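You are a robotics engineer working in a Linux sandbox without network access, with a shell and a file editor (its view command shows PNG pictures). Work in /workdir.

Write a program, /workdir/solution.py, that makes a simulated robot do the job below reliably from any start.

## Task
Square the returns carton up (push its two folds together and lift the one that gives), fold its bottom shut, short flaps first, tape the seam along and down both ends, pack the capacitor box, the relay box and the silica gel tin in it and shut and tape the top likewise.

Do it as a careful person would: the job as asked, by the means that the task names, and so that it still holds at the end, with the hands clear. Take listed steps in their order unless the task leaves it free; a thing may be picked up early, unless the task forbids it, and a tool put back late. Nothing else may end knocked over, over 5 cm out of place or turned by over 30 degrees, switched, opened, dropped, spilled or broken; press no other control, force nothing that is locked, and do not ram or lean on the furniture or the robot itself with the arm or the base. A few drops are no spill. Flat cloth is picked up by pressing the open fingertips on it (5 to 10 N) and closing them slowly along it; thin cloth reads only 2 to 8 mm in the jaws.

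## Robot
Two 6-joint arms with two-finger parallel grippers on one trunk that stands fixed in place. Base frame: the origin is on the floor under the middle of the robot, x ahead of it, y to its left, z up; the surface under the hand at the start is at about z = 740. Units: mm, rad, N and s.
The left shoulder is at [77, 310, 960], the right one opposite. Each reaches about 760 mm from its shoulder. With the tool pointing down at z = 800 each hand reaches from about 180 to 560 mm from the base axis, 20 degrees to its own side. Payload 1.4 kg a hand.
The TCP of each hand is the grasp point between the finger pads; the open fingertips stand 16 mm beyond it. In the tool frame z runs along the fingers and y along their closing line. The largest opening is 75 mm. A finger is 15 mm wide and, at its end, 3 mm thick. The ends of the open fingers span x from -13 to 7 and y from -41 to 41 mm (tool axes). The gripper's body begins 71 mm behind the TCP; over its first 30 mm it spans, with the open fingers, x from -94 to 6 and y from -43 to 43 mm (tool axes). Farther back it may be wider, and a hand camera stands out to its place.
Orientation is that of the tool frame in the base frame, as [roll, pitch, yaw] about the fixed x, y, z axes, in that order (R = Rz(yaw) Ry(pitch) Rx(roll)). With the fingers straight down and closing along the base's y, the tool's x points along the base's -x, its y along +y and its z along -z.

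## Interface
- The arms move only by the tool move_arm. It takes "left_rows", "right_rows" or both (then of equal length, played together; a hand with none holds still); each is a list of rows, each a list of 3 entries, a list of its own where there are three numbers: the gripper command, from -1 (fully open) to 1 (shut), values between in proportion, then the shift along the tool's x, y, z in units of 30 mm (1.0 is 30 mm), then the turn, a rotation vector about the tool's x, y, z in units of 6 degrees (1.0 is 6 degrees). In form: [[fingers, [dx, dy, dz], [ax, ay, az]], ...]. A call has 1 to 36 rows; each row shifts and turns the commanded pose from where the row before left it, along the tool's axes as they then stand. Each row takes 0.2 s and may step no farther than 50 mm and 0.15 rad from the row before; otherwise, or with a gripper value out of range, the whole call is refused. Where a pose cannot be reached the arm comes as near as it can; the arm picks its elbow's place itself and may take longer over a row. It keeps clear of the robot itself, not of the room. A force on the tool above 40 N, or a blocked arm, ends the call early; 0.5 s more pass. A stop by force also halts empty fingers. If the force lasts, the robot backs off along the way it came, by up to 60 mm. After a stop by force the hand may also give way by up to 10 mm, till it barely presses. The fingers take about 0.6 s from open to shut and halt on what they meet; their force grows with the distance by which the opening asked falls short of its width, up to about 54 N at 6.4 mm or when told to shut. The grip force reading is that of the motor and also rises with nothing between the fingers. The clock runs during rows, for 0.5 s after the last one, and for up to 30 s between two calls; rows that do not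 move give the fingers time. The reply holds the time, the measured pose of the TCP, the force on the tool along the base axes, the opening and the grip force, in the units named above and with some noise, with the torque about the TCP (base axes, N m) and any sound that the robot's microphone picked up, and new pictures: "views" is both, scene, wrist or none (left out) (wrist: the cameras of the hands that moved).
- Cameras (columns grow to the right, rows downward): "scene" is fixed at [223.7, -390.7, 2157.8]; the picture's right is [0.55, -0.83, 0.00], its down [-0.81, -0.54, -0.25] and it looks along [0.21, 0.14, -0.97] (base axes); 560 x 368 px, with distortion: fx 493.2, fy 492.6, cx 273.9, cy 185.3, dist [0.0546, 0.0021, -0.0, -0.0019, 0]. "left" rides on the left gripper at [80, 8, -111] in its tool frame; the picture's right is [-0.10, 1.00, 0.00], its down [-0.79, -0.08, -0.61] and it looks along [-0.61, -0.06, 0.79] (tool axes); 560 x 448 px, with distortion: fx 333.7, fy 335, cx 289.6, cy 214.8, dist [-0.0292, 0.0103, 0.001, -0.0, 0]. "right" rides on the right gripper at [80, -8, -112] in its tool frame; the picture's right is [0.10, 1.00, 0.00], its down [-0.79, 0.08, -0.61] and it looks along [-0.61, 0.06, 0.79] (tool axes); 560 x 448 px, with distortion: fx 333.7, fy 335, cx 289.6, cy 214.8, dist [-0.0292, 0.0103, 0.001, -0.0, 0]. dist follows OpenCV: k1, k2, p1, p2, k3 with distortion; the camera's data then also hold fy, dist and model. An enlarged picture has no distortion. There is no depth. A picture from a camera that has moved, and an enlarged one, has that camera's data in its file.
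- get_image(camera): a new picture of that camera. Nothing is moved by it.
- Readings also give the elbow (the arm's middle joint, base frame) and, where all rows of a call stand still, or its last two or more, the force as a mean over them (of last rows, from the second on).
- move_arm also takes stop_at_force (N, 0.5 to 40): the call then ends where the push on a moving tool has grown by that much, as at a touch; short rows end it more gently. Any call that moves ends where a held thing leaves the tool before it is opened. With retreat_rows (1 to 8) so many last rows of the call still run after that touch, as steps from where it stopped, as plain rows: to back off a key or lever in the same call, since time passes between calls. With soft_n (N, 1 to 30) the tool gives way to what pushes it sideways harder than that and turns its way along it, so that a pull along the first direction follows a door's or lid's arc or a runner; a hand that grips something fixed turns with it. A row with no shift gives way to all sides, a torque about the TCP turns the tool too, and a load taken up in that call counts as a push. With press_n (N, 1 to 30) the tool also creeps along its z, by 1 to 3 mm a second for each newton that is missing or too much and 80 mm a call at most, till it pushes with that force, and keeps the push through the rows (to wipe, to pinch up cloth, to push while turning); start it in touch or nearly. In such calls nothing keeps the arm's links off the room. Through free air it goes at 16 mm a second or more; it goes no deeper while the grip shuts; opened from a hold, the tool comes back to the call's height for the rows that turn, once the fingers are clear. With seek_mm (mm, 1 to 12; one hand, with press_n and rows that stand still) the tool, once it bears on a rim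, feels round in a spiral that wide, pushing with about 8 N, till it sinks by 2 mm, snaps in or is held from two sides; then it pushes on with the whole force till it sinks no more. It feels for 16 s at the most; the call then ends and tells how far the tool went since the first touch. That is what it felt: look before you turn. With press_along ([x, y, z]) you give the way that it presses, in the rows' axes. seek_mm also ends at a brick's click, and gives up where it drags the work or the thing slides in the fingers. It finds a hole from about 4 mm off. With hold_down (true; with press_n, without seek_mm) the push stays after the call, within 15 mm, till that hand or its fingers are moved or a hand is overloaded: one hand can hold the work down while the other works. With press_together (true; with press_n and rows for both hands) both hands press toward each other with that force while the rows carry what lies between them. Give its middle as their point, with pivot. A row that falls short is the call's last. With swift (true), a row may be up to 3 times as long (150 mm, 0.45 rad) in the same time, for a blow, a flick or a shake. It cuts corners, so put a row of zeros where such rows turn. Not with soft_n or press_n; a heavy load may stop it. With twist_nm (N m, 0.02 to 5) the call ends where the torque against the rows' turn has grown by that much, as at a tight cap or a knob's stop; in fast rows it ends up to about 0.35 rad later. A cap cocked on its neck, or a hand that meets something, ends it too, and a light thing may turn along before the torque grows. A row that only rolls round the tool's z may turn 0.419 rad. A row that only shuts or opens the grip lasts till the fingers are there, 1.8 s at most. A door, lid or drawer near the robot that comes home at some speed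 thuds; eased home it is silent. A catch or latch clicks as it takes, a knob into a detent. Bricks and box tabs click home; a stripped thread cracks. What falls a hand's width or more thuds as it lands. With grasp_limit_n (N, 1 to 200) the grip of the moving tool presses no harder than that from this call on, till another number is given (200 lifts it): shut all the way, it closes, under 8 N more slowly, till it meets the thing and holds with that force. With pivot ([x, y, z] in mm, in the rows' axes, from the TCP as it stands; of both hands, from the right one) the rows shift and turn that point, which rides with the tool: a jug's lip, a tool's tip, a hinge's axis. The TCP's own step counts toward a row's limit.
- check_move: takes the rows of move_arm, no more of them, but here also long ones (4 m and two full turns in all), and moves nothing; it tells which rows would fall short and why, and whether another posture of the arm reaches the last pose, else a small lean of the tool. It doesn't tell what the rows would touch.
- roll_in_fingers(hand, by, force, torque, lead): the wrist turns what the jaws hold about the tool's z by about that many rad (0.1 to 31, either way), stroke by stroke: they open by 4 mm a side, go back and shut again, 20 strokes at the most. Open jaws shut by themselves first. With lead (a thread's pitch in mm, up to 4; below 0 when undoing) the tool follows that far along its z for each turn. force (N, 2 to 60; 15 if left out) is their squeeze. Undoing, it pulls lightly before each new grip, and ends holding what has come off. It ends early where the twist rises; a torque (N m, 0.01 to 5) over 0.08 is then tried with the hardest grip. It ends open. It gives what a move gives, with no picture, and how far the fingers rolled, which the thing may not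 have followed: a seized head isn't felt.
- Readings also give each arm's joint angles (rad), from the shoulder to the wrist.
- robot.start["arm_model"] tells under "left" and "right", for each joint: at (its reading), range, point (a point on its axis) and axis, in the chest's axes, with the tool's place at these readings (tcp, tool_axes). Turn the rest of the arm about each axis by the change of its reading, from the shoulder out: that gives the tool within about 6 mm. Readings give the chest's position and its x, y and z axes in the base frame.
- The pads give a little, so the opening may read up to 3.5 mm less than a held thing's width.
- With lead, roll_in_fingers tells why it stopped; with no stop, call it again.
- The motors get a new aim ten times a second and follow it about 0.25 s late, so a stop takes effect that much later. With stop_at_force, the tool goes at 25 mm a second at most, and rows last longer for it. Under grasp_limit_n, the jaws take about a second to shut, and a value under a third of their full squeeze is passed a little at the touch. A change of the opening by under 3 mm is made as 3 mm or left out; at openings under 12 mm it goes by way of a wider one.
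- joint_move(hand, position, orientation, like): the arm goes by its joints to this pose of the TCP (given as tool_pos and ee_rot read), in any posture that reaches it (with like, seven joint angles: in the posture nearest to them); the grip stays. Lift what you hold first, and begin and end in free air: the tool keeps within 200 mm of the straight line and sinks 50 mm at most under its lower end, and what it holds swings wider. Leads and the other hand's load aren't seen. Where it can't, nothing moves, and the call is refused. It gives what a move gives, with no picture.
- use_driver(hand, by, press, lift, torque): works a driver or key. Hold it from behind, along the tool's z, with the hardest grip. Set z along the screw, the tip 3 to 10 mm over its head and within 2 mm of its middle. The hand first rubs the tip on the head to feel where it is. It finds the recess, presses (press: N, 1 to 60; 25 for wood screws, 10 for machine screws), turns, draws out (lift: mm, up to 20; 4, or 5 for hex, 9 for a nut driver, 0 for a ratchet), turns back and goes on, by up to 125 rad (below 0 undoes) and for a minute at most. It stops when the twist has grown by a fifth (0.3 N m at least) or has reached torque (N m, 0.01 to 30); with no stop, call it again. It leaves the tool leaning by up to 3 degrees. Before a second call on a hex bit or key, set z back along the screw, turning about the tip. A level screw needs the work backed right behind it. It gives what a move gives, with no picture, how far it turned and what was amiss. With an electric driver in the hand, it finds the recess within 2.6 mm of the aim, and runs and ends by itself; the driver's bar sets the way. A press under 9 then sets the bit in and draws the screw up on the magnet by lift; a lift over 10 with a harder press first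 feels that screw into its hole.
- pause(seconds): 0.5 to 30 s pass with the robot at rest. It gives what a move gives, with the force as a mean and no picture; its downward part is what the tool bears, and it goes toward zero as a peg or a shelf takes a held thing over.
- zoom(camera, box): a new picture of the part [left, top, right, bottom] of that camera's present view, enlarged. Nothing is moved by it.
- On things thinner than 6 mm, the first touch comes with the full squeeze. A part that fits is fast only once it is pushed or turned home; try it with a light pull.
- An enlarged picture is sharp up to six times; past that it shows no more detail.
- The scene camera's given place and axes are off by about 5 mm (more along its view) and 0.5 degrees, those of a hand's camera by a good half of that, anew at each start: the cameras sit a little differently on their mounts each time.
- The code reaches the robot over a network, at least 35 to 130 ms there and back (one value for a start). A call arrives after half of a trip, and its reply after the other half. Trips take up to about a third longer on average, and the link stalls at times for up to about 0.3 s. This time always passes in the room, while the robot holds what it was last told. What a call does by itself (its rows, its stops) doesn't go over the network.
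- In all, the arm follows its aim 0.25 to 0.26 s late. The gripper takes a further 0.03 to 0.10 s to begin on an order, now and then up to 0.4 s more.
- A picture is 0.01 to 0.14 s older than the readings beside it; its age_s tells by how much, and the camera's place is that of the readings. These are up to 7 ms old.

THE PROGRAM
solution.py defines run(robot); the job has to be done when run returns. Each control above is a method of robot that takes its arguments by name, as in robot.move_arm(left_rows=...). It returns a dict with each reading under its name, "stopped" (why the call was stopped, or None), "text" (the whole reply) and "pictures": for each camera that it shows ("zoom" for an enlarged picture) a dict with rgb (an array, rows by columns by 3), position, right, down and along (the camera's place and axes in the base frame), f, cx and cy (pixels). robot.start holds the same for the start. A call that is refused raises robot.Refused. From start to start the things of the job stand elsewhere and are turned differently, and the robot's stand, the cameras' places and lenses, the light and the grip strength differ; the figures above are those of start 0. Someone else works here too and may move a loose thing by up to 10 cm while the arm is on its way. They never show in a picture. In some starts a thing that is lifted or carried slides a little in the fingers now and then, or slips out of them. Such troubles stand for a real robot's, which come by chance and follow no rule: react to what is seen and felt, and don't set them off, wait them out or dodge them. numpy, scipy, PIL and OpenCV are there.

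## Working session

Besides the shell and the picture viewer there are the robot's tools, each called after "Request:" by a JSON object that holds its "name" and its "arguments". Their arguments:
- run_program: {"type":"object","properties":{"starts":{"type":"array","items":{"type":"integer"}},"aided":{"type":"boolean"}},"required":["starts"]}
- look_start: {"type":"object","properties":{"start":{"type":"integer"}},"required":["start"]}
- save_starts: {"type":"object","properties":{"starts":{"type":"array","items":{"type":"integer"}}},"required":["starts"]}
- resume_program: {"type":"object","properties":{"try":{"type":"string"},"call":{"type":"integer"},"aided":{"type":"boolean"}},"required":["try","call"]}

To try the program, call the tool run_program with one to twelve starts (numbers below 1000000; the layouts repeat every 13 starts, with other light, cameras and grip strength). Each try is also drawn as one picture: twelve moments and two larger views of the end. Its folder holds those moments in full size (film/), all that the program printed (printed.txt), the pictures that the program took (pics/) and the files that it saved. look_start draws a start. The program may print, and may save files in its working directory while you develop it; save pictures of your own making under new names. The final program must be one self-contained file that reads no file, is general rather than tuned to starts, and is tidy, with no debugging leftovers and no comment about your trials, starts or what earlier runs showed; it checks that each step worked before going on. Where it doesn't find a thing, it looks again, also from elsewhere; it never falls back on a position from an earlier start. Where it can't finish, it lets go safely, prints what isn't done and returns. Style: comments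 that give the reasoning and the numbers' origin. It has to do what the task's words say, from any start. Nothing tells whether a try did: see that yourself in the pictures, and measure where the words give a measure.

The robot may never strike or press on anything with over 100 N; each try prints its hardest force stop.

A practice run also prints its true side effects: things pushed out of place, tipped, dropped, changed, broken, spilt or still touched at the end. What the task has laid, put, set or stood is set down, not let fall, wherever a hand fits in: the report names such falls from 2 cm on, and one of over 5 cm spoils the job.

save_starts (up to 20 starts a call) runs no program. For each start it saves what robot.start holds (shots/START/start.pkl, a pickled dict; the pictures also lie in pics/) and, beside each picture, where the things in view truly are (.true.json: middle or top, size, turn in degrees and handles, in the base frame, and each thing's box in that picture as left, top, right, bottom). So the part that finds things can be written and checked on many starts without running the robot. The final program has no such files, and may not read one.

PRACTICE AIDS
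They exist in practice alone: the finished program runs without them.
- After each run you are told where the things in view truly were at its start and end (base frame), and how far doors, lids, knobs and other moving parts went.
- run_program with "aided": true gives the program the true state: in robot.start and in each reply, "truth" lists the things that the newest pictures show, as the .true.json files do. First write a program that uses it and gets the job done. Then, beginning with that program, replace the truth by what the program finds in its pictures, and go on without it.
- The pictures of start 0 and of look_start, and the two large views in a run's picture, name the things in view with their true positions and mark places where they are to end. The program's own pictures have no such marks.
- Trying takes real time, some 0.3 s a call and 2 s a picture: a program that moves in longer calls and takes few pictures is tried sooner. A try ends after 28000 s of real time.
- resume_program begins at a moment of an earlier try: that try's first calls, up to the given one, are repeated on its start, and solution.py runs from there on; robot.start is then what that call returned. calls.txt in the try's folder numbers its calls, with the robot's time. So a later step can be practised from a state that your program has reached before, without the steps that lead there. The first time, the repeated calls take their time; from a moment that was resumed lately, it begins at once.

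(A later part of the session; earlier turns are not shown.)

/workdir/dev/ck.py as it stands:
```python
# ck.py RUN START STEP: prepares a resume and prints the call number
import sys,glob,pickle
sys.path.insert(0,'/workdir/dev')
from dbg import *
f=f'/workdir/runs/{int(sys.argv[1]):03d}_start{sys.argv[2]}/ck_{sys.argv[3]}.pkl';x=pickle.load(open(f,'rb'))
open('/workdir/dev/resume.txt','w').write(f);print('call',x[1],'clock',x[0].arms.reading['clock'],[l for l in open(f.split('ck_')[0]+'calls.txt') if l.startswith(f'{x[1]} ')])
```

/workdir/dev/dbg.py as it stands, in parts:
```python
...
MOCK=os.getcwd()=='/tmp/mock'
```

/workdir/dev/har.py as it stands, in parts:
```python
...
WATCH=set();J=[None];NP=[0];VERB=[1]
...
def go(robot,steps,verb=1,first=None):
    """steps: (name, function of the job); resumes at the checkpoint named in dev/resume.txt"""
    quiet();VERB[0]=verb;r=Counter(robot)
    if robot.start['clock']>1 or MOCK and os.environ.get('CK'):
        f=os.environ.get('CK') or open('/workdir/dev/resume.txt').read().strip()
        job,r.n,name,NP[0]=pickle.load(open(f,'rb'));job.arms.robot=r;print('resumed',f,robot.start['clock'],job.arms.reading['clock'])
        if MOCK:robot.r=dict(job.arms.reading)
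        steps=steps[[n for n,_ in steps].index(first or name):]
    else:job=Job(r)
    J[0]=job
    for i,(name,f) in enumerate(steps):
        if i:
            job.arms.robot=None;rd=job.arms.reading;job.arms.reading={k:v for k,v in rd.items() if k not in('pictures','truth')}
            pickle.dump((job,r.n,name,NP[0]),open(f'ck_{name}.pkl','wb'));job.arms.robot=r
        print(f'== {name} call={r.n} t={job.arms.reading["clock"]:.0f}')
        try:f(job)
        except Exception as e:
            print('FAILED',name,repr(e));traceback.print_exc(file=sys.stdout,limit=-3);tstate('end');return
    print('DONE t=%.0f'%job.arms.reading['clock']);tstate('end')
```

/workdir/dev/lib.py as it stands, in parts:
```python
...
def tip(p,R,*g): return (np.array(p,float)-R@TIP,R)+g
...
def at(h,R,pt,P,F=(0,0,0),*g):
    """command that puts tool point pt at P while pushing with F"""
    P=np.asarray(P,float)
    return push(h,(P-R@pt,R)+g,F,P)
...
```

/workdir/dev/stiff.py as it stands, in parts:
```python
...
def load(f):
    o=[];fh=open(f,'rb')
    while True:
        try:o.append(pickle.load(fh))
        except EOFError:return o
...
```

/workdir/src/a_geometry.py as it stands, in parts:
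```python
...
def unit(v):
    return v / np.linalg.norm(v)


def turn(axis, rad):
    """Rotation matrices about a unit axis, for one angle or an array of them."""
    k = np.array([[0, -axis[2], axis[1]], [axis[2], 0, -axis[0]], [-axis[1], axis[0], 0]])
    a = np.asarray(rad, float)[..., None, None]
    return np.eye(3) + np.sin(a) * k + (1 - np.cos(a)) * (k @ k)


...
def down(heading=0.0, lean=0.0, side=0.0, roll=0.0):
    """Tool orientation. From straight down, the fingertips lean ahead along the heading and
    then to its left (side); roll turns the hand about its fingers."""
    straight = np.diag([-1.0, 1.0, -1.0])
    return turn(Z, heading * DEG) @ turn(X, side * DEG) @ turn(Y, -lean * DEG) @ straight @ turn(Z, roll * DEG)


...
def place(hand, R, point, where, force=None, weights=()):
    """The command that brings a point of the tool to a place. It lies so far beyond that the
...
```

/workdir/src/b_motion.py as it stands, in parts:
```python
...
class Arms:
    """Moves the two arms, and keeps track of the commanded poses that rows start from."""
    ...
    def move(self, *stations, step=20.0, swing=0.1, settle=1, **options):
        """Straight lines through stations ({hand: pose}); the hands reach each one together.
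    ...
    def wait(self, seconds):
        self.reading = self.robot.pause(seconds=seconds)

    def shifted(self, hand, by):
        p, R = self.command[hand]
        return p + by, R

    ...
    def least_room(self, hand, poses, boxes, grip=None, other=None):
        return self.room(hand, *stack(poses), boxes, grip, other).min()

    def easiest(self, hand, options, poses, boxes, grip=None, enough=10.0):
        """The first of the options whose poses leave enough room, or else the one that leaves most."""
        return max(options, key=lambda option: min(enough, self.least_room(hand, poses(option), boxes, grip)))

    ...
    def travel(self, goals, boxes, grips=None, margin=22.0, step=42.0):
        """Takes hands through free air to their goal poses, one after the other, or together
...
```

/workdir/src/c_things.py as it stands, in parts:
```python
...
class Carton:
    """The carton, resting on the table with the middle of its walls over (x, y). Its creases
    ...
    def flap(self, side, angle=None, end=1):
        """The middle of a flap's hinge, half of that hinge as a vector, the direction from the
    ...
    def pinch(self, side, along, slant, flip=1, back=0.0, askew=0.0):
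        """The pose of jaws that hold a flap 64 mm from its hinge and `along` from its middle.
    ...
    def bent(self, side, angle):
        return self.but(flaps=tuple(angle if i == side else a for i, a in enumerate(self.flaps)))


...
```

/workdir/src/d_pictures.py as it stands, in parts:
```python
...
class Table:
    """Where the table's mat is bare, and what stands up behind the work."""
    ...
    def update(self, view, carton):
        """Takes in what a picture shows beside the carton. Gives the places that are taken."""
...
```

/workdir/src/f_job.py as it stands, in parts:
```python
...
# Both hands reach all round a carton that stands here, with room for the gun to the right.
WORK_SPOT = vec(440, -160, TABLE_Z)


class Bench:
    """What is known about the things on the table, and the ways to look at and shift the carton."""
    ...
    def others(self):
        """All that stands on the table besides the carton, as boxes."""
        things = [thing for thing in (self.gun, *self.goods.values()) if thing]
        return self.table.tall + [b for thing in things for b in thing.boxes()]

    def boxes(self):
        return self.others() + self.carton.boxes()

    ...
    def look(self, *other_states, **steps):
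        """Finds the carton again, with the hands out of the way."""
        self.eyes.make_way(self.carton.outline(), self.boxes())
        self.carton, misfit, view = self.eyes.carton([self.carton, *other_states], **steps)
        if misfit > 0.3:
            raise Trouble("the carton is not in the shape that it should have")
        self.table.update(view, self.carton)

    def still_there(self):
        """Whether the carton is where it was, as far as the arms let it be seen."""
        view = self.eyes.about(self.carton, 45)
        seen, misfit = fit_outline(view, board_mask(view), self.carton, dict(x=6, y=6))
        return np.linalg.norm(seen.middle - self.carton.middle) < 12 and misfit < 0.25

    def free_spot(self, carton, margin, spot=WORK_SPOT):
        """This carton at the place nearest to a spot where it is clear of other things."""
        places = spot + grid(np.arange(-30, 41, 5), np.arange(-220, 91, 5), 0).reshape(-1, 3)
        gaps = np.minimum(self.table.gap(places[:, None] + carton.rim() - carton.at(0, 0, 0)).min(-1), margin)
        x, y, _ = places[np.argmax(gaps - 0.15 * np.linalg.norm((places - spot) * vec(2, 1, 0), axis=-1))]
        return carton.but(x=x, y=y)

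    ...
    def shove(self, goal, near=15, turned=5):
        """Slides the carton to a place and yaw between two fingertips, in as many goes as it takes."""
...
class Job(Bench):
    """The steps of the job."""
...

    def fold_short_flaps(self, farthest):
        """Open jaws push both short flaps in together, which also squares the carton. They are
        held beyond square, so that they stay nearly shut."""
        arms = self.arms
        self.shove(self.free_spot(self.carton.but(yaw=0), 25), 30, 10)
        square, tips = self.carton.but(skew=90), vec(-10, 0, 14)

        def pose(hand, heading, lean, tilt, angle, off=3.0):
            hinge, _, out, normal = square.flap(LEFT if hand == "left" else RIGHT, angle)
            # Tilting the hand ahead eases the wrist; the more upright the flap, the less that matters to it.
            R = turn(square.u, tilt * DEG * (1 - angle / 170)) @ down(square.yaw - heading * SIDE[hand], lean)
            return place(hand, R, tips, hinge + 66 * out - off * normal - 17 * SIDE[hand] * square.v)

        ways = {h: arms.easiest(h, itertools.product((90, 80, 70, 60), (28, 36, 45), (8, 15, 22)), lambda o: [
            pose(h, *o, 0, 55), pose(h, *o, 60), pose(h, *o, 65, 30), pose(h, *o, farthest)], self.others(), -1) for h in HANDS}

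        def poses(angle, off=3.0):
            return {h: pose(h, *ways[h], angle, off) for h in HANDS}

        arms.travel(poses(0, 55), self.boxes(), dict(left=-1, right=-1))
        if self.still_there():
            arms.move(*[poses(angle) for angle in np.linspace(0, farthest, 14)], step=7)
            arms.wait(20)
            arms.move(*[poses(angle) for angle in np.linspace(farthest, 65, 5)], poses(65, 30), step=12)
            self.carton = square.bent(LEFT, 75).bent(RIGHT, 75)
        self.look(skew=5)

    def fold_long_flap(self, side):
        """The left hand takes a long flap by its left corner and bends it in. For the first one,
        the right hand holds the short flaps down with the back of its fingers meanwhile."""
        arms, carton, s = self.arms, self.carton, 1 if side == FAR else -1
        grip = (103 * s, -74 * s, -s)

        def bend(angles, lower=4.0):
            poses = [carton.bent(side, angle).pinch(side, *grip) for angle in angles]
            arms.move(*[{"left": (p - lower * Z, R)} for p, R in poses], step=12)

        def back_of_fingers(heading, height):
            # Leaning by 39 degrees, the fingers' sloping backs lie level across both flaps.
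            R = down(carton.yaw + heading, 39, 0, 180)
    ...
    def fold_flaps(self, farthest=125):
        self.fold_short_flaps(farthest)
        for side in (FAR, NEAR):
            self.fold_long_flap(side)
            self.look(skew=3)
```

```bash
cd /workdir; cat dev/dbg.py dev/gn.py dev/up.py dev/tp.py dev/lay.py; ls runs | tr '\n' ' '
```

```text
# development harness: loads the parts of the program and adds logging
import sys,glob,pickle,os
for _f in sorted(glob.glob('/workdir/src/*.py')):
    exec(compile(open(_f).read(),_f,'exec'),globals())
np.set_printoptions(precision=1,suppress=True,linewidth=170)
from lib import project,ray as _ray,onz
_play=Arms.play
WORLD=[]
def _logged(s,paths,settle=1,**k):
    for h,v in paths.items():
        q,m=inverse(h,np.array([a for a,b in v]),np.array([b for a,b in v]))
        if m.min()<.02:print('WARN reach',h,round(m.min(),2),q[m.argmin()]/DEG)
        d=box_gaps(s.balls(h,q),FIXED+WORLD);d[:,[0,1,2,3,10,11,12,13]]=99
        if d.min()<0 and 'stop_at_force' not in k:print('WARN hits',h,round(d.min()),'ball',np.unravel_index(d.argmin(),d.shape)[1],'row',np.unravel_index(d.argmin(),d.shape)[0],'of',len(v))
    n=max(len(v) for v in paths.values())
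    B=[s.balls(h,np.array([inverse(h,*paths[h][min(i,len(paths[h])-1)])[0] if h in paths else s.joints(h) for i in range(n)])) for h in HANDS]
    if ball_gap(*B).min()<3:print('WARN arms',round(ball_gap(*B).min()))
    ok=_play(s,paths,settle,**k)
    ex=[l for l in s.reading['text'].split('\n') if l and not l.startswith(('clock','left_','right_','chest')) and 'allow a turn' not in l and 'as was asked' not in l and not re.fullmatch(r'stops so far: \d+.{0,25}',l)]
    if ex:print('   |',*[e[:170] for e in ex])
    pickle.dump((dict(s.command),dict(s.grip),{k:v for k,v in s.reading.items() if k not in('pictures','truth')}),open('log.pkl','ab'))
    return ok
Arms.play=_logged
def quiet(): sys.stdout=open('out.txt','w',buffering=1)
def resumed(robot,run):
    a=Arms(robot);f=open(glob.glob(f'/workdir/runs/{run:03d}_*' if isinstance(run,int) else f'/workdir/runs/{run}')[0]+'/log.pkl','rb')
    try:
        while True:
            x=pickle.load(f);c,r=x[0],x[-1];g=x[1] if len(x)==3 else {h:1 for h in HANDS}
            if r['clock']<=robot.start['clock']+.3:a.command,a.grip=c,g
    except EOFError:pass
    return a
def one(a,tag,hs=HANDS):
    o=f"{tag} t={a.reading['clock']:.0f}"
    for h in hs:
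        o+=f" | {h[0]} {np.round(a.point(h)).astype(int)} e={np.round(a.pose(h)[0]-a.command[h][0]).astype(int)} F={np.round(a.force(h)).astype(int)}"
        if .5<a.width(h)<74:o+=f" w={a.width(h)}"
    print(o)
def truth(a):
    t=a.robot.check_move(right_rows=[[a.grip['right'],[0,0,0],[0,0,0]]]).get('truth') or []
    return {x['name'].replace('returns carton','').strip() or 'carton':x for x in t}
def state(a,tag='',gun=False):
    t=truth(a);o=[]
    for n,x in sorted(t.items()):
        if 'now' in x:
            if abs(x['now'])>=2 and n!='back wall' and not(n=='right wall' and 'left wall' in t):o.append(''.join(w[0] for w in n.replace('back','k').split()).upper()+f"={x['now']:.0f}")
        elif n=='carton' or gun and 'gun' in n:o.append(f"{n[-3:]}={np.array(x['centre']).astype(int)} y{x['yaw']:.0f} t{x['tilt']}")
        elif 'tape' in n and 'gun' not in n:o.append(str(x))
    print('   S',tag,*o);return t
_n=[0]
def save(a,p,name):
    _n[0]+=1;f=f'v{_n[0]:02d}_{name}';cv2.imwrite(f+'.png',p['rgb'][:,:,::-1]);pickle.dump((p,{k:v for k,v in a.reading.items() if k!='pictures'}),open(f+'.pkl','wb'))
def look(a,pt,size=400,name='s'):
    if not hasattr(a,'sc'):a.sc=a.robot.start['pictures'].get('scene') or a.robot.get_image(camera='scene')['pictures']['scene']
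    c=a.sc;u=project(c,pt);w=size*c['f']/((pt-c['position'])@c['along'])/2;hh,ww=c['rgb'].shape[:2];w2=min(w*ww/hh,ww/2);w=min(w,hh/2)
    x=np.clip(u[0],w2,ww-w2);y=np.clip(u[1],w,hh-w)
    save(a,a.robot.zoom(camera='scene',box=[int(x-w2),int(y-w),int(x+w2),int(y+w)])['pictures']['zoom'],name)
def wrist(a,h,name='w'): save(a,a.robot.get_image(camera=h)['pictures'][h],name)
def sleeve(O,M,th=90,bot=(0,0,0,0),top=(0,0,0,0)):
    import geo
    return [b[:3] for b in geo.carton(O,M,th,bot,top)]
def variant():
    # the n-th try since dev/var was emptied
    if os.getcwd()=='/tmp/mock':return int(os.environ.get('V',0))
    for k in range(99):
        try:os.mkdir(f'/workdir/dev/var/{k}');print('variant',k,os.getcwd());return k
        except FileExistsError:pass
MOCK=os.getcwd()=='/tmp/mock'
from up import *
ROLLER=vec(138,-48,0)
GB=vec([-135,-17,0,22],[-100,-17,0,20],[29,0,0,62],[100,-15,0,30],[138,-44,0,27])
def gunR(t,psi):
    gx=-(np.cos(psi*DEG)*Z+np.sin(psi*DEG)*t);gy=-(np.cos(psi*DEG)*t-np.sin(psi*DEG)*Z);return np.c_[gx,gy,np.cross(gx,gy)]
def grasp(gx,lam,flip):
    z=vec(np.sin(lam*DEG),0,-np.cos(lam*DEG));y=-Y if flip else Y;return vec(gx,-17,0),np.c_[np.cross(y,z),y,z]
def gunbox(G,yaw):
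    M=turn(Z,yaw*DEG);return [box(G+M@vec(60,0,0),(190,125,58),M),box(G+M@vec(-90,-17,0),(130,24,40),M)]
def carry(a,g):a.load['right']=np.c_[(GB[:,:3]-g[0])@g[1],GB[:,3]]
def roofpose(U,z,uu=-95,f=0,lean=62):
    return tip('left',down(U.yaw-90,lean),U.P(uu,0,z),-f*Z) if f else tip('left',down(U.yaw-90,lean),U.P(uu,0,z))
def roof(a,U,hz=187):
    a.travel({'left':roofpose(U,hz+85)},U.boxes((47,88,47,88)),{'left':-1})
    a.move({'left':roofpose(U,hz+45)},{'left':roofpose(U,hz+20,f=6)},{'left':roofpose(U,hz+6,f=16)},step=6,settle=2);one(a,'roof',['left']);state(a)
def fetch(a,W,G=vec(496,-468,769),yaw=-12,y2=55):
    h='right';g=grasp(-55,0,0)
    def at(G,yaw,dz=0):M=turn(Z,yaw*DEG);return G+M@g[0]+dz*Z,M@g[1]
    a.travel({h:at(G,yaw,70)},W+gunbox(G,yaw),{h:-.6})
    a.move({h:at(G,yaw,-2)},step=15);a.fingers({h:1},4,grasp_limit_n=200);one(a,'grip',[h])
    a.move({h:at(G,yaw,20)},*[{h:at(G,y,20)} for y in np.linspace(yaw,y2,6)],{h:at(G,y2,0)},step=10)
    a.fingers({h:-.6});a.move({h:at(G,y2,70)})
    t=truth(a).get('red tape gun');print(t)
    G=vec(*t['centre']) if t and not MOCK else G+vec(1,8,0)
    g=grasp(-60,0,1)
    a.travel({h:at(G,y2,70)},W+gunbox(G,y2))
    a.move({h:at(G,y2,-4)},step=15);a.fingers({h:1},4);one(a,'grip',[h])
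    a.move({h:at(G,y2,50)},step=8);carry(a,g);state(a,gun=True)
    return g
def gunpose(g,U,uu,z,psi,F=0*X,vv=0):
    R=gunR(-U.u,psi)@g[1];pt=(ROLLER-g[0])@g[1]
    return place('right',R,pt,U.P(uu,vv,z),F)
def roller(a,g):return a.point('right',(ROLLER-g[0])@g[1])
def trueroller(a,U):
    t=truth(a).get('red tape gun');return t and {k:t[k] for k in t if k not in('name','size','box')}
class Roll:
    def __init__(s,a,U,g):s.a,s.U,s.g=a,U,g;s.off=np.zeros(3)
    def loc(s):d=roller(s.a,s.g)-s.U.O;return np.array([d@s.U.u,d@s.U.v,d[2]])
    def go(s,pts,tag,step=6,**k):
        a,U=s.a,s.U
        ok=a.move(*[{'right':gunpose(s.g,U,uu+s.off[0],z+s.off[2],psi,-fu*U.u-fz*Z,s.off[1])} for uu,z,psi,fu,fz in pts],step=step,settle=2,**k)
        one(a,tag);print('    roller',s.loc());return state(a)
    def fix(s,uu,z,psi):
        s.go([(uu,z,psi,0,0)],'free');s.off+=vec(uu,0,z)-s.loc();s.go([(uu,z,psi,0,0)],'fixed')
def gunpose(g,U,uu,z,psi,F=0*X,vv=0):
    R=gunR(-U.u,psi)@g[1];pt=(ROLLER-g[0])@g[1];w=U.P(uu,vv,z);p=w-R@pt
    q=inverse('right',p,R)[0];pts,ax=forward('right',q)[2:]
    L=[(w,F),(p+R@((vec(15,-8,0)-g[0])@g[1]),4*Z),(p+R@vec(-44,0,-70),4*Z)]
    tq=sum(np.array([np.cross(a,(x-o)/1000)@f for a,o in zip(ax,pts)]) for x,f in L)
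    return forward('right',q+tq/STIFFNESS)[:2]
from dbg import *
from st import tip
class Up:
    """upright carton from the truth; end = which end is up"""
    def __init__(s,a,end='bottom',mock=(464,-45,-84)):
        t=truth(a);s.t=t
        if MOCK:s.O=vec(*mock[:2],740);s.yaw=mock[2]+90;s.th=90
        else:
            c=t['carton'];s.yaw=c['yaw']+90
            s.th=t['left wall']['now'] if 'left wall' in t else t['right wall']['now'] if 'right wall' in t else 180-t['back wall']['now']
        s.u=turn(Z,s.yaw*DEG)@-Y;s.v=np.cross(Z,s.u)
        if not MOCK:s.O=vec(*c["centre"][:2],740)+87*(np.cos(s.th*DEG)*s.u+np.sin(s.th*DEG)*s.v)
    def P(s,a,b,c):return s.O+a*s.u+b*s.v+c*Z
    def boxes(s,flaps=(0,0,0,0),th=90):
        e=np.cos(th*DEG)*s.u+np.sin(th*DEG)*s.v
        return sleeve(s.O-83*e-2*s.v+136*Z,np.c_[s.u,-Z,s.v],th,flaps)
def cands(yaw,hds,leans=(10,20,30,40,50),sides=(0,),rolls=(0,)):
    return [down(yaw+hd,ln,sd,ro) for ro in rolls for ln in leans for sd in sides for hd in hds]
def nice(R,yaw=0):
    z=R[:,2];return f'z={np.round(z,2)} x={np.round(R[:,0],2)}'
def short(U,h,al,r=62,off=4):
    s=-SIDE[h];return U.P(s*(118-r*np.sin(al*DEG)+off*np.cos(al*DEG)),0,183+r*np.cos(al*DEG)+off*np.sin(al*DEG))
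class Abort(SystemExit):pass
def shorts(a,U,d=17,hold=0,top=125,lean=28):
    W=U.boxes((0,0,0,0),U.th);R={h:down(U.yaw-90*SIDE[h],lean) for h in HANDS};T=vec(-10,0,14)
    def at(h,al,off=3):
        n=-SIDE[h]*U.u*np.cos(al*DEG)+Z*np.sin(al*DEG)
        return place(h,turn(n,-SIDE[h]*8*np.clip(1-al/90,0,1)*DEG)@R[h],T,short(U,h,al,66,off)-SIDE[h]*d*U.v)
    a.travel({h:at(h,0,40) for h in HANDS},W,{h:-1 for h in HANDS})
    def go(als,step=6):
        ok=a.move(*[{h:at(h,al) for h in HANDS} for al in als],step=step);one(a,als[-1]);t=state(a)
        f=[t[n]['now'] for n in('left bottom flap','right bottom flap') if n in t]
        if not MOCK and(not ok or f and min(f)<als[-1]-35):look(a,U.P(0,0,180),400);raise Abort
    go([0]);go([8,15]);go([22,30]);go([40,50,60]);go([70,80,90]);look(a,U.P(0,0,180),400)
    go(range(95,top+1,10))
    return go
class At(Up):
    def __init__(s,x,y,yaw):s.O=vec(x,y,740);s.yaw=yaw;s.u=turn(Z,s.yaw*DEG)@-Y;s.v=np.cross(Z,s.u)
def longp(U,s,al,uu=0,r=64,off=3):
    """s=-1 near flap, +1 far flap"""
    return U.P(uu,s*(85-r*np.sin(al*DEG)+off*np.cos(al*DEG)),187+r*np.cos(al*DEG)+off*np.sin(al*DEG))
def longs(a,U,end='bottom'):
    G=-.5;half=18.75*(1-G)
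    R={'right':down(U.yaw+80,52),'left':down(U.yaw-62,50)};S={'right':1,'left':-1};uu={'right':12,'left':-20}
    T={'right':FINGERTIP+vec(0,-half,0),'left':FINGERTIP}
    def at(h,al,off=2,f=0):
        n=S[h]*U.v*np.cos(al*DEG)+Z*np.sin(al*DEG)
        return place(h,R[h],T[h],longp(U,S[h],al,uu[h],64,off),-f*n)
    a.travel({h:at(h,0,22) for h in HANDS},U.boxes((0,70,0,70)),{'left':1,'right':G})
    for l,r,f in((0,0,0),(8,8,3),(16,16,5),(28,28,6),(45,40,6),(70,45,6),(90,50,7),(90,70,7),(90,90,8)):
        ok=a.move({'left':at('left',l,2,f),'right':at('right',r,2,f)},step=6);one(a,(l,r));t=state(a)
        if not MOCK and(not ok or t[f'front {end} flap']['now']<l-30):look(a,U.P(0,0,180),400);raise Abort
    look(a,U.P(0,0,180),400)
    a.move({'left':a.shifted('left',30*Z-30*U.u)});one(a,'left off');state(a)
def pinchpose(U,s,al,lam=74,uu=103,r=64,back=0,dz=0,h='left',hz=187):
    f=-s*U.v*np.sin(al*DEG)+Z*np.cos(al*DEG);inb=SIDE[h]*U.u
    z=-f*np.cos(lam*DEG)+inb*np.sin(lam*DEG);x=-f*np.sin(lam*DEG)-inb*np.cos(lam*DEG)
    return U.P(0,s*87,hz+dz)-inb*uu+f*r-back*z,np.c_[x,np.cross(z,x),z]
def takeflap(a,U,s,flaps):
    a.travel({'left':pinchpose(U,s,0,back=60)},U.boxes(flaps),{'left':-.3})
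    a.move({'left':pinchpose(U,s,0)},step=12);a.fingers({'left':1},4,grasp_limit_n=30);one(a,'pinched',['left']);state(a)
    if not MOCK and not 1<a.width('left')<8:look(a,U.P(0,0,180),400);raise Abort
def bend(a,U,s,als,dz=-4):
    a.move(*[{'left':pinchpose(U,s,al,dz=dz)} for al in als],step=12);one(a,f'bend{als[-1]}');return state(a)
def letgo(a,U,s,al):
    a.fingers({'left':.45},3);a.move({'left':pinchpose(U,s,al,back=60)},step=15);state(a,'let go')
def ski(U,dz,vv=-38,out=0,hz=183):
    R=down(U.yaw+92,39,0,180);return U.P(out,vv,hz+dz)-R@vec(-53,0,-25),R
import sys;sys.path.insert(0,'/workdir/dev')
from dbg import *
from lay import layout
import time
GT={0:(473,-597,-4),1:(379,-546,-14),2:(518,-605,21),3:(492,-661,-10),4:(442,-699,9),6:(496,-468,-12),7:(361,-605,-8),9:(504,-667,16),10:(499,-525,-14),12:(537,-572,-4)}
ims=[]
def show(v,th):
    im=v.rgb[:,:,::-1].copy();m=v.drawn(th.outline());im[cv2.dilate(m,np.ones((3,3)))>m]=(255,0,0);ims.append(cv2.resize(im,(400,280)))
for d in sorted(glob.glob('/workdir/runs/051_*')):
    s=int(d.split('start')[1]);t=layout(s);L=lambda n:pickle.load(open(glob.glob(f'{d}/v*_{n}.pkl')[0],'rb'))[0]
    cast=colour_cast(View(L('full')));full=View(L('full'),cast);t0=time.time()
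    k=t['returns carton'];T=vec(*(vec(*k['centre'])+turn(Z,k['yaw']*DEG)@X*85)[:2],k['yaw']+90)
    g=guess_flat(full);v=View(L('flat'),cast);f,m=fit_outline(v,colours(v)[1],g,dict(x=5,y=5,yaw=2));f=slot_side(v,f)
    o=f'{s} flat {vec(g.x,g.y,g.yaw)-T} {vec(f.x,f.y,f.yaw)-T} {m:.3f} {time.time()-t0:.1f}s'
    tb=Table(full,f);o+=f' edge {tb.edge} tall {[(np.round(b[0][:2]),np.round(b[1][:2])) for b in tb.tall]}\n     '
    for v in full,View(L('gun'),cast),View(L('wgun')):
        r=find_gun(v)
        if r[0]:G,m=r;o+=f' | {vec(G.x,G.y,G.yaw)-GT[s%13]} {m:.2f}';v is full or show(v,G)
        else:o+=' | None'
    print(o)
ims+=[ims[0]*0]*(-len(ims)%4);cv2.imwrite('/tmp/a.png',np.vstack([np.hstack(ims[i:i+4]) for i in range(0,len(ims),4)])[:840])
# layouts from the saved truths (development only)
import json,glob
def layout(n):
    t={}
    for s in range(n%13,200,13):
        for f in glob.glob(f'/workdir/shots/{s}/pics/*.true.json'):
            x=json.load(open(f));t.update({i['name']:i for i in (x['things'] if isinstance(x,dict) else x)})
    return t
if __name__=='__main__':
    for n in range(13):
        t=layout(n);print(n,[(k[:9],t[k]['centre'],t[k]['yaw'],t[k]['tilt']) if k in t else None for k in('red tape gun','capacitor box','relay box','silica gel tin')])
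002_start0 003_start0 004_start6 005_start6 006_start6 007_start6 008_start6 009_start6 010_start19 010_start6 011_start19 012_start6 013_start6 014_start6 015_start6 016_start6 017_start6 018_start6 019_start6 020_start6 021_start6 022_start12 023_start5 024_start5 025_start5 026_start6 027_start6 028_start6 029_start6 030_start6 031_start6 032_start6 033_start19 033_start6 034_start6 035_start6 036_start6 037_start6 038_start6 039_start6 040_start6 041_start6 042_start6 043_start6 044_start6 045_start6 046_start6 047_start6 048_start6 049_start6 051_start14 051_start15 051_start17 051_start20 051_start22 051_start23 051_start25 051_start26 051_start29 051_start6 052_start17 052_start20 052_start22 052_start6 053_start16 053_start17 053_start25 053_start6 054_start16 054_start6 055_start16 055_start25 055_start6 056_start16 056_start17 056_start25 056_start6 057_start6 
```

```bash
cd /workdir; python3 - <<'E'
s=open('src/f_job.py').read()
a=s.index('    def fold_short_flaps');b=s.index('    def fold_long_flap')
new='''    def fold_short_flaps(self, farthest):
        """A fingertip on each short flap pushes it in beyond square, so that it stays nearly shut.
        Pushing off the middle, toward the sharp corners, squares a skewed carton on the way."""
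        arms, carton = self.arms, self.carton
        aside = np.clip(0.7 * (90 - carton.skew), -19, 19)

        def state(angle):
            return carton.but(skew=np.interp(angle, (0, 25), (carton.skew, 90))).bent(LEFT, angle).bent(RIGHT, angle)

        def pose(hand, heading, tilt, slant, angle, off=3.0):
            hinge, half, out, normal = state(angle).flap(LEFT if hand == "left" else RIGHT)
            R = (turn(carton.v, -SIDE[hand] * np.interp(angle, (20, 90), (30, slant)) * DEG)
                 @ turn(carton.u, tilt * DEG) @ down(carton.yaw - heading * SIDE[hand]))
            return tip(hand, R, hinge + 66 * out - off * normal + aside * unit(half))

        ways = {}
        for hand in HANDS:
            other_half = box(carton.at(200 * SIDE[hand], 0, 300), (400, 600, 600), carton.frame)
            ways[hand] = arms.easiest(
                hand, itertools.product((90, 75, 105, 60, 45, 30), (10, 20, 0, 30), (20, 10, 30, 40)),
                lambda way: [pose(hand, *way, *at) for at in ((0, 45), (30,), (65, 30), (90,), (farthest,))],
                self.others() + state(farthest).boxes() + [other_half], 1, 12)

        def poses(angle, off=3.0):
            return {h: pose(h, *ways[h], angle, off) for h in HANDS}

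        arms.travel(poses(0, 45), self.boxes(), dict(left=1, right=1))
        if not self.still_there():
            return
        angles = np.linspace(0, farthest, 14)
        for done, part in enumerate(np.split(angles, 2)):
            if not arms.move(*[poses(angle) for angle in part], step=7):
                arms.move({h: arms.shifted(h, 40 * Z - 20 * SIDE[h] * carton.u) for h in HANDS}, step=10)
                return
        arms.wait(20)
        arms.move(*[poses(angle) for angle in np.linspace(farthest, 65, 5)], poses(65, 30), step=12)
        self.carton = state(75)

'''
s=s[:a]+new+s[b:]
s=s.replace('''        self.fold_short_flaps(farthest)
        for side in (FAR, NEAR):''','''        self.shove(self.free_spot(self.carton.but(yaw=0), 25), 30, 10)
        self.fold_short_flaps(farthest)
        self.look(skew=5)
        for side in (FAR, NEAR):''')
open('src/f_job.py','w').write(s)
E
cat > solution.py <<'E'
import sys; sys.path.insert(0,'/workdir/dev')
from har import *
def rep(j): pass
def run(robot):
    WATCH.update(['fold_short_flaps','bend','fold_long_flap'])
    go(robot,[('fold',Job.fold_flaps),('tape',rep)])
E
export OMP_NUM_THREADS=1 OPENBLAS_NUM_THREADS=1; python3 dev/ck.py 56 6 fold; CK=/workdir/runs/056_start6/ck_fold.pkl python3 dev/mock.py 6; cut -c1-150 /tmp/mock/out.txt | head -40
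```

```text
call 59 clock 135.8 ['59 171.9 s check_move\n']
mock end                               
resumed /workdir/runs/056_start6/ck_fold.pkl 0.0 135.8
== fold call=59 t=136
  fold_short_flaps:297 t=145 | l [ 431 -110  960] e=[ 1 -1 -1] F=[0 0 1] w=3.0 | r [ 444 -248  960] e=[-2  0  0] F=[ 2 -1  1] w=3.0
  fold_short_flaps:297 t=148 | l [ 431 -112  887] e=[ 1 -2 -1] F=[0 0 1] w=3.0 | r [ 445 -247  887] e=[-2  0  0] F=[ 2 -1  1] w=3.0
  fold_short_flaps:301 t=151 | l [ 432 -103  977] e=[ 1 -1 -1] F=[0 0 1] w=3.0 | r [ 443 -255  978] e=[-2  0  0] F=[ 2 -1  1] w=3.0
FAILED fold AttributeError("'NoneType' object has no attribute 'sample'")
Traceback (most recent call last):
  File "/workdir/dev/har.py", line 58, in g
    r=f(s,*a,**k)
  File "/workdir/src/f_job.py", line 51, in look
    self.table.update(view, self.carton)
    ~~~~~~~~~~~~~~~~~^^^^^^^^^^^^^^^^^^^
  File "/workdir/src/d_pictures.py", line 262, in update
    red, blue, _ = np.moveaxis(view.sample(view.tones(1.5), MAP), -1, 0)
                               ^^^^^^^^^^^
AttributeError: 'NoneType' object has no attribute 'sample'
```

```bash
cd /workdir; head -3 runs/057_start6/out.txt | cut -c1-150; tail -12 runs/056_start6/calls.txt | head -0; sed -n 50,62p runs/056_start6/calls.txt
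python3 - <<'E'
s=open('dev/har.py').read()
s=s.replace("if MOCK:robot.r=dict(job.arms.reading)","if MOCK:robot.r=dict(job.arms.reading);Table.update=lambda *a:None")
open('dev/har.py','w').write(s)
E
export OMP_NUM_THREADS=1 OPENBLAS_NUM_THREADS=1; CK=/workdir/runs/056_start6/ck_fold.pkl python3 dev/mock.py 6; cut -c1-150 /tmp/mock/out.txt | tail -22
```

```text
resumed /workdir/runs/056_start6/ck_fold.pkl 171.9 135.8
== fold call=59 t=136
{'left': (90, 36, 22), 'right': (90, 28, 8)}
50 118.6 s move_arm
51 122.7 s move_arm
52 128.5 s move_arm
53 129.9 s move_arm
54 131.5 s move_arm
55 135.8 s move_arm
56 135.9 s zoom
57 138.8 s get_image
58 168.9 s zoom
59 171.9 s check_move
60 176.8 s move_arm
61 176.9 s zoom
62 185.0 s move_arm
mock end     raise Trouble("a pose is o
resumed /workdir/runs/056_start6/ck_fold.pkl 0.0 135.8
== fold call=59 t=136
  fold_short_flaps:297 t=145 | l [ 431 -110  960] e=[ 1 -1 -1] F=[0 0 1] w=3.0 | r [ 444 -248  960] e=[-2  0  0] F=[ 2 -1  1] w=3.0
  fold_short_flaps:297 t=148 | l [ 431 -112  887] e=[ 1 -2 -1] F=[0 0 1] w=3.0 | r [ 445 -247  887] e=[-2  0  0] F=[ 2 -1  1] w=3.0
  fold_short_flaps:301 t=151 | l [ 432 -103  977] e=[ 1 -1 -1] F=[0 0 1] w=3.0 | r [ 443 -255  978] e=[-2  0  0] F=[ 2 -1  1] w=3.0
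  look t=155 C(438,-179,y-9,p90,s90)
FAILED fold Trouble("a pose is out of the left arm's reach")
Traceback (most recent call last):
  File "/workdir/src/f_job.py", line 319, in fold_long_flap
    if not self.take_flap("left", side, grip):
           ~~~~~~~~~~~~~~^^^^^^^^^^^^^^^^^^^^
  File "/workdir/src/f_job.py", line 217, in take_flap
    arms.travel({hand: self.carton.pinch(side, *grip, back=52, askew=askew)}, self.boxes(), {hand: -0.5})
    ~~~~~~~~~~~^^^^^^^^^^^^^^^^^^^^^^^^^^^^^^^^^^^^^^^^^^^^^^^^^^^^^^^^^^^^^^^^^^^^^^^^^^^^^^^^^^^^^^^^^^
  File "/workdir/src/b_motion.py", line 172, in travel
    raise Trouble("a pose is out of the %s arm's reach" % hand)
dbg.Trouble: a pose is out of the left arm's reach
```

```bash
cd /workdir; export OMP_NUM_THREADS=1 OPENBLAS_NUM_THREADS=1; cat > /tmp/fm.py <<'E'
import sys;sys.path.insert(0,'/workdir/dev')
from dbg import *
class R0: start=pickle.load(open('/workdir/shots/6/start.pkl','rb'))
a=Arms(R0)
def longroom(c,side):
    s=1 if side==FAR else -1;best=(-99,None)
    for sl in (74,66,58,50):
        g=(103*s,-sl*s,-s)
        r=min(a.least_room('left',[c.bent(side,al).pinch(side,*g,back=b)],c.bent(side,al).boxes(side)[0:0],-.5) for al,b in((0,52),(0,0),(45,0),(86,0),(50,58)))
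        best=max(best,(min(r,15),sl))
    return best
def back(c):
    return max((min(15,a.least_room('right',[place("right", down(c.yaw+h,39,0,180), vec(-53,0,-25), c.at(0,-38,c.top()-6+z)) for z in(48,-12)],[],1)),h) for h in(92,80,68,56))
for x,y in((440,-160),(410,-160),(470,-160),(440,-220),(410,-220),(440,-100)):
    print(x,y,end=': ')
    for yaw in(-10,0,10,20,30,40):
        c=Carton(x,y,yaw).bent(LEFT,80).bent(RIGHT,80)
        print(yaw,'[%d/%d %d/%d %d/%d]'%(*longroom(c,FAR),*longroom(c,NEAR),*back(c)),end=' ')
    print()
E
python3 /tmp/fm.py
```

```text
440 -160: -10 [-11/74 -68/74 6/92] 0 [15/74 12/74 15/92] 10 [15/74 15/74 15/92] 20 [15/58 15/74 15/80] 30 [15/66 15/74 15/80] 40 [15/74 15/66 15/68] 
410 -160: -10 [3/74 -1/74 4/92] 0 [15/74 15/74 15/92] 10 [15/50 15/74 15/92] 20 [15/50 15/74 15/92] 30 [15/58 15/74 15/80] 40 [15/66 15/66 15/68] 
470 -160: -10 [-26/74 -96/74 8/92] 0 [10/74 10/74 15/92] 10 [15/74 15/74 15/92] 20 [15/74 15/74 15/80] 30 [15/74 15/74 15/68] 40 [15/74 15/74 15/56] 
440 -220: -10 [-13/74 1/74 15/92] 0 [13/74 15/74 15/92] 10 [15/74 15/74 15/92] 20 [15/74 15/74 15/80] 30 [15/74 15/74 15/68] 40 [15/74 15/74 15/56] 
410 -220: -10 [0/74 7/74 15/92] 0 [15/74 15/74 15/92] 10 [15/74 15/74 15/92] 20 [15/74 15/74 15/80] 30 [15/74 15/74 15/68] 40 [15/74 15/74 15/56] 
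440 -100: Traceback (most recent call last):
  File "/tmp/fm.py", line 18, in <module>
    print(yaw,'[%d/%d %d/%d %d/%d]'%(*longroom(c,FAR),*longroom(c,NEAR),*back(c)),end=' ')
              ~~~~~~~~~~~~~~~~~~~~~^~~~~~~~~~~~~~~~~~~~~~~~~~~~~~~~~~~~~~~~~~~~~~
TypeError: %d format: a real number is required, not NoneType
```

```bash
cd /workdir; python3 - <<'E'
s=open('src/f_job.py').read()
s=s.replace('''        self.shove(self.free_spot(self.carton.but(yaw=0), 25), 30, 10)
        self.fold_short_flaps(farthest)
        self.look(skew=5)
        for side in (FAR, NEAR):
''','''        self.fold_short_flaps(farthest)
        self.look(skew=5)
        for side in (FAR, NEAR):
            self.shove(self.free_spot(self.carton.but(yaw=FOLD_YAW), 25), 40, 10)
''').replace('''WORK_SPOT = vec(440, -160, TABLE_Z)
''','''WORK_SPOT = vec(440, -160, TABLE_Z)
# The yaws at which the wrists have most room for folding the flaps and for taping.
FOLD_YAW, TAPE_YAW = 15, 44
''')
open('src/f_job.py','w').write(s)
E
export OMP_NUM_THREADS=1 OPENBLAS_NUM_THREADS=1; CK=/workdir/runs/056_start6/ck_fold.pkl python3 dev/mock.py 6; cut -c1-120 /tmp/mock/out.txt | grep -a "shove \|look\|FAIL\|DONE"
```

```text
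mock end == tape call=94 t=223
  look t=155 C(438,-179,y-9,p90,s90)
  shove C(440,-160,y15,p90,s90) -> C(440,-160,y15,p90,s90) [(array([-124.,    0.,  151.]), array([ 0.8,  0. , -0.6])), (
  look t=170 C(440,-160,y15,p90,s90)
  look t=204 C(440,-160,y15,p90,s90)
  look t=223 C(440,-160,y15,p90,s90)
DONE t=223
```

Request:
{"name": "resume_program", "arguments": {"try": "056_start6", "call": 59, "aided": true}}

```text
start 6: the program ran to its end; ended at 485 s after 96 calls; force stops 0; side effects: none; picture: runs/058_start6/film.png
truly, at the start (base frame, mm): returns carton middle [491.0, -7.0, 742.0], turned -85.0 degrees; capacitor box middle [599.0, 328.0, 769.0], turned -21.0 degrees; returns carton inside top [446.0, -11.0, 828.0], turned -85.0 degrees; relay box middle [494.0, 263.0, 766.0], turned -79.0 degrees; silica gel tin middle [611.0, 190.0, 769.0], turned -178.0 degrees; returns carton front bottom flap middle [397.0, -15.0, 742.0], turned to 0.0 degrees (shut 90.0, open 0.0); returns carton left bottom flap middle [398.0, 21.0, 749.0], turned to 0.0 degrees (shut 90.0, open 0.0); returns carton back bottom flap middle [412.0, -184.0, 752.0], turned to 0.0 degrees (shut 90.0, open 0.0); returns carton left wall middle [488.0, 28.0, 749.0], turned to 2.0 degrees (shut 90.0, open 0.0); returns carton back wall middle [505.0, -176.0, 752.0], turned to 178.0 degrees (shut 90.0, open 0.0); returns carton left top flap middle [578.0, 36.0, 749.0], turned to 0.0 degrees (shut 90.0, open 0.0); returns carton front top flap middle [584.0, 1.0, 742.0], turned to 0.0 degrees (shut 90.0, open 0.0); returns board middle [492.0, 263.0, 744.0], turned -79.0 degrees; returns carton back top flap middle [599.0, -168.0, 752.0], turned to 0.0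 degrees (shut 90.0, open 0.0)
truly, at the end (base frame, mm): returns carton middle [360.0, -114.0, 874.0], turned -29.0 degrees; capacitor box middle [599.0, 328.0, 769.0], turned -21.0 degrees; returns carton inside top [402.0, -40.0, 921.0], turned -29.0 degrees; relay box middle [494.0, 263.0, 766.0], turned -79.0 degrees; silica gel tin middle [611.0, 190.0, 769.0], turned -178.0 degrees; returns carton front bottom flap middle [353.0, -127.0, 965.0], turned to -16.1 degrees (shut 90.0, open 0.0); returns carton right bottom flap middle [550.0, -172.0, 965.0], turned to 1.4 degrees (shut 90.0, open 0.0); returns carton back bottom flap middle [531.0, -108.0, 970.0], turned to -0.9 degrees (shut 90.0, open 0.0); returns carton left bottom flap middle [340.0, -54.0, 965.0], turned to 1.3 degrees (shut 90.0, open 0.0); returns carton right wall middle [551.0, -170.0, 875.0], turned to 30.5 degrees (shut 90.0, open 0.0); returns carton back wall middle [532.0, -106.0, 876.0], turned to 149.5 degrees (shut 90.0, open 0.0); returns carton left wall middle [341.0, -50.0, 875.0], turned to 30.5 degrees (shut 90.0, open 0.0); returns carton front top flap middle [355.0, -123.0, 781.0], turned to -17.8 degrees (shut 90.0, open 0.0); returns board middle [492.0, 263.0, 744.0], turned -79.0 degrees; returns carton right top flap middle [552.0, -169.0, 785.0], turned to -1.2 degrees (shut 90.0, open 0.0); red tape gun middle [496.0, -468.0, 769.0], turned -12.0 degrees
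truly, parts that move: returns carton front bottom flap turns from 90 (shut) to 0 (open) degrees: 0 at the start, -31.6 to 0.2 on the way, -16.1 at the end; returns carton left bottom flap turns from 90 (shut) to 0 (open) degrees: 0 at the start, 0 to 4.5 on the way, 1.3 at the end; returns carton back bottom flap turns from 90 (shut) to 0 (open) degrees: 0 at the start, -5.5 to 1.3 on the way, -0.9 at the end; returns carton left wall turns from 90 (shut) to 0 (open) degrees: 2 at the start, 2 to 64.2 on the way, 30.5 at the end; returns carton back wall turns from 90 (shut) to 0 (open) degrees: 178 at the start, 115.8 to 178 on the way, 149.5 at the end; returns carton left top flap turns from 90 (shut) to 0 (open) degrees: 0 at the start, 0 to 0 on the way, -0 at the end; returns carton front top flap turns from 90 (shut) to 0 (open) degrees: 0 at the start, -36 to 1.4 on the way, -17.8 at the end; returns carton back top flap turns from 90 (shut) to 0 (open) degrees: 0 at the start, -0.3 to 0.2 on the way, -0.2 at the end
```

```bash
cd /workdir; cut -c1-190 runs/058_start6/out.txt | head -40; tail -8 runs/056_start6/out.txt | cut -c1-170
```

```text
resumed /workdir/runs/056_start6/ck_fold.pkl 171.9 135.8
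== fold call=59 t=136
   fit v016_fit C(438,-179,y-9,p90,s63) 0.115
  fold_short_flaps:299 t=188 | l [ 433 -101  960] e=[ 2  7 -1] F=[2 1 1] | r [ 454 -253  967] e=[ 7 -4  6] F=[ 1 -4  9]
   T  KBF=-6 [ 384 -138  876] y29 t90 mid=[ 455. -186.] FBF=-5 LBF=4 LW=26 RBF=7
  fold_short_flaps:299 t=192 | l [ 435 -110  888] e=[4 0 1] F=[ 1 -1  2] | r [ 462 -237  904] e=[15 10 15] F=[-1 -5 15]
   T  [404 -93 870] y42 t75 mid=[ 459. -158.] FBF=-30 FTF=-36 RBF=4
  fold_short_flaps:303 t=216 | l [ 433 -103  976] e=[ 1 -2 -2] F=[ 0 -1  0] | r [ 445 -255  976] e=[ 0  0 -2] F=[2 0 1]
   T  [ 348 -133  875] y60 t77 mid=[ 433. -137.] FBF=-16 FTF=-18 LW=27
   fit v017_fit C(442,-204,y5,p90,s67) 1.591
   fit v018_fit C(436,-111,y-83,p90,s137) 0.240
   fit v019_fit C(437,-113,y-82,p90,s136) 0.231
  look t=220 C(437,-113,y-82,p90,s136)
   T  [ 360 -114  874] y61 t88 mid=[ 445. -111.] FBF=-16 FTF=-18 LW=30
  shove C(440,-160,y15,p90,s136) -> C(439,-138,y-30,p90,s136) [(array([ 93., -89., 151.]), array([ 0.4,  0.7, -0.5])), (array([ 93.,  89., 151.]), array([-0.4, -0.3, -0.8]))]
   fit v020_fit C(437,-113,y-82,p90,s136) 0.205
  shove:135 t=244 | l [333 -45 898] e=[1 0 0] F=[2 0 0] | r [ 350 -190  895] e=[ 0  0 -1] F=[1 0 0]
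  shove:146 t=247 | l [329 -16 890] e=[ 0 -2 -1] F=[-2  0 -1] | r [ 360 -238  891] e=[0 0 0] F=[ 0  1 -1]
   fit v021_fit C(435,-112,y-82,p90,s136) 0.231
   fit v022_fit C(436,-112,y-82,p90,s136) 0.236
   fit v023_fit C(435,-112,y-82,p90,s136) 0.231
  look t=250 C(435,-112,y-82,p90,s136)
   T  [ 360 -114  874] y61 t88 mid=[ 445. -111.] FBF=-16 FTF=-18 LW=30
  shove C(440,-160,y15,p90,s136) -> C(438,-138,y-30,p90,s136) [(array([ 93., -89., 151.]), array([ 0.4,  0.7, -0.5])), (array([ 93.,  89., 151.]), array([-0.4, -0.3, -0.8]))]
   fit v024_fit C(437,-113,y-82,p90,s136) 0.204
  shove:135 t=268 | l [331 -44 898] e=[1 0 0] F=[1 0 0] | r [ 347 -192  895] e=[-1 -1 -1] F=[ 0 -1  0]
  shove:146 t=270 | l [327 -15 890] e=[ 0 -1 -1] F=[1 0 0] | r [ 358 -237  891] e=[-1  0  0] F=[-2  1 -1]
   fit v025_fit C(434,-112,y-81,p90,s136) 0.230
   fit v026_fit C(436,-112,y-82,p90,s136) 0.238
   fit v027_fit C(437,-112,y-82,p90,s136) 0.231
  look t=273 C(434,-112,y-81,p90,s136)
   T  [ 360 -114  874] y61 t88 mid=[ 445. -111.] FBF=-16 FTF=-18 LW=30
  shove C(440,-160,y15,p90,s136) -> C(437,-138,y-30,p90,s136) [(array([ 93., -89., 151.]), array([ 0.4,  0.7, -0.5])), (array([ 93.,  89., 151.]), array([-0.4, -0.3, -0.8]))]
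   fit v028_fit C(436,-114,y-81,p90,s136) 0.202
  shove:135 t=295 | l [330 -45 898] e=[1 0 0] F=[-1  0  0] | r [ 348 -192  895] e=[ 0 -1 -1] F=[-1  0  0]
  shove:146 t=297 | l [326 -16 891] e=[ 0 -2  0] F=[ 1 -1 -1] | r [ 359 -237  891] e=[0 0 0] F=[0 0 0]
   fit v029_fit C(436,-112,y-82,p90,s136) 0.232
   fit v030_fit C(438,-112,y-83,p90,s136) 0.247
   fit v031_fit C(436,-113,y-82,p90,s136) 0.230
  look t=300 C(436,-113,y-82,p90,s136)
    self.look(skew=5)
    ~~~~~~~~~^^^^^^^^
  File "/workdir/dev/har.py", line 58, in g
    r=f(s,*a,**k)
  File "/workdir/src/f_job.py", line 50, in look
    raise Trouble("the carton is not in the shape that it should have")
dbg.Trouble: the carton is not in the shape that it should have
   T end [448  33 876] y2 t90 mid=[535.  30.] LW=86 RBF=7
```

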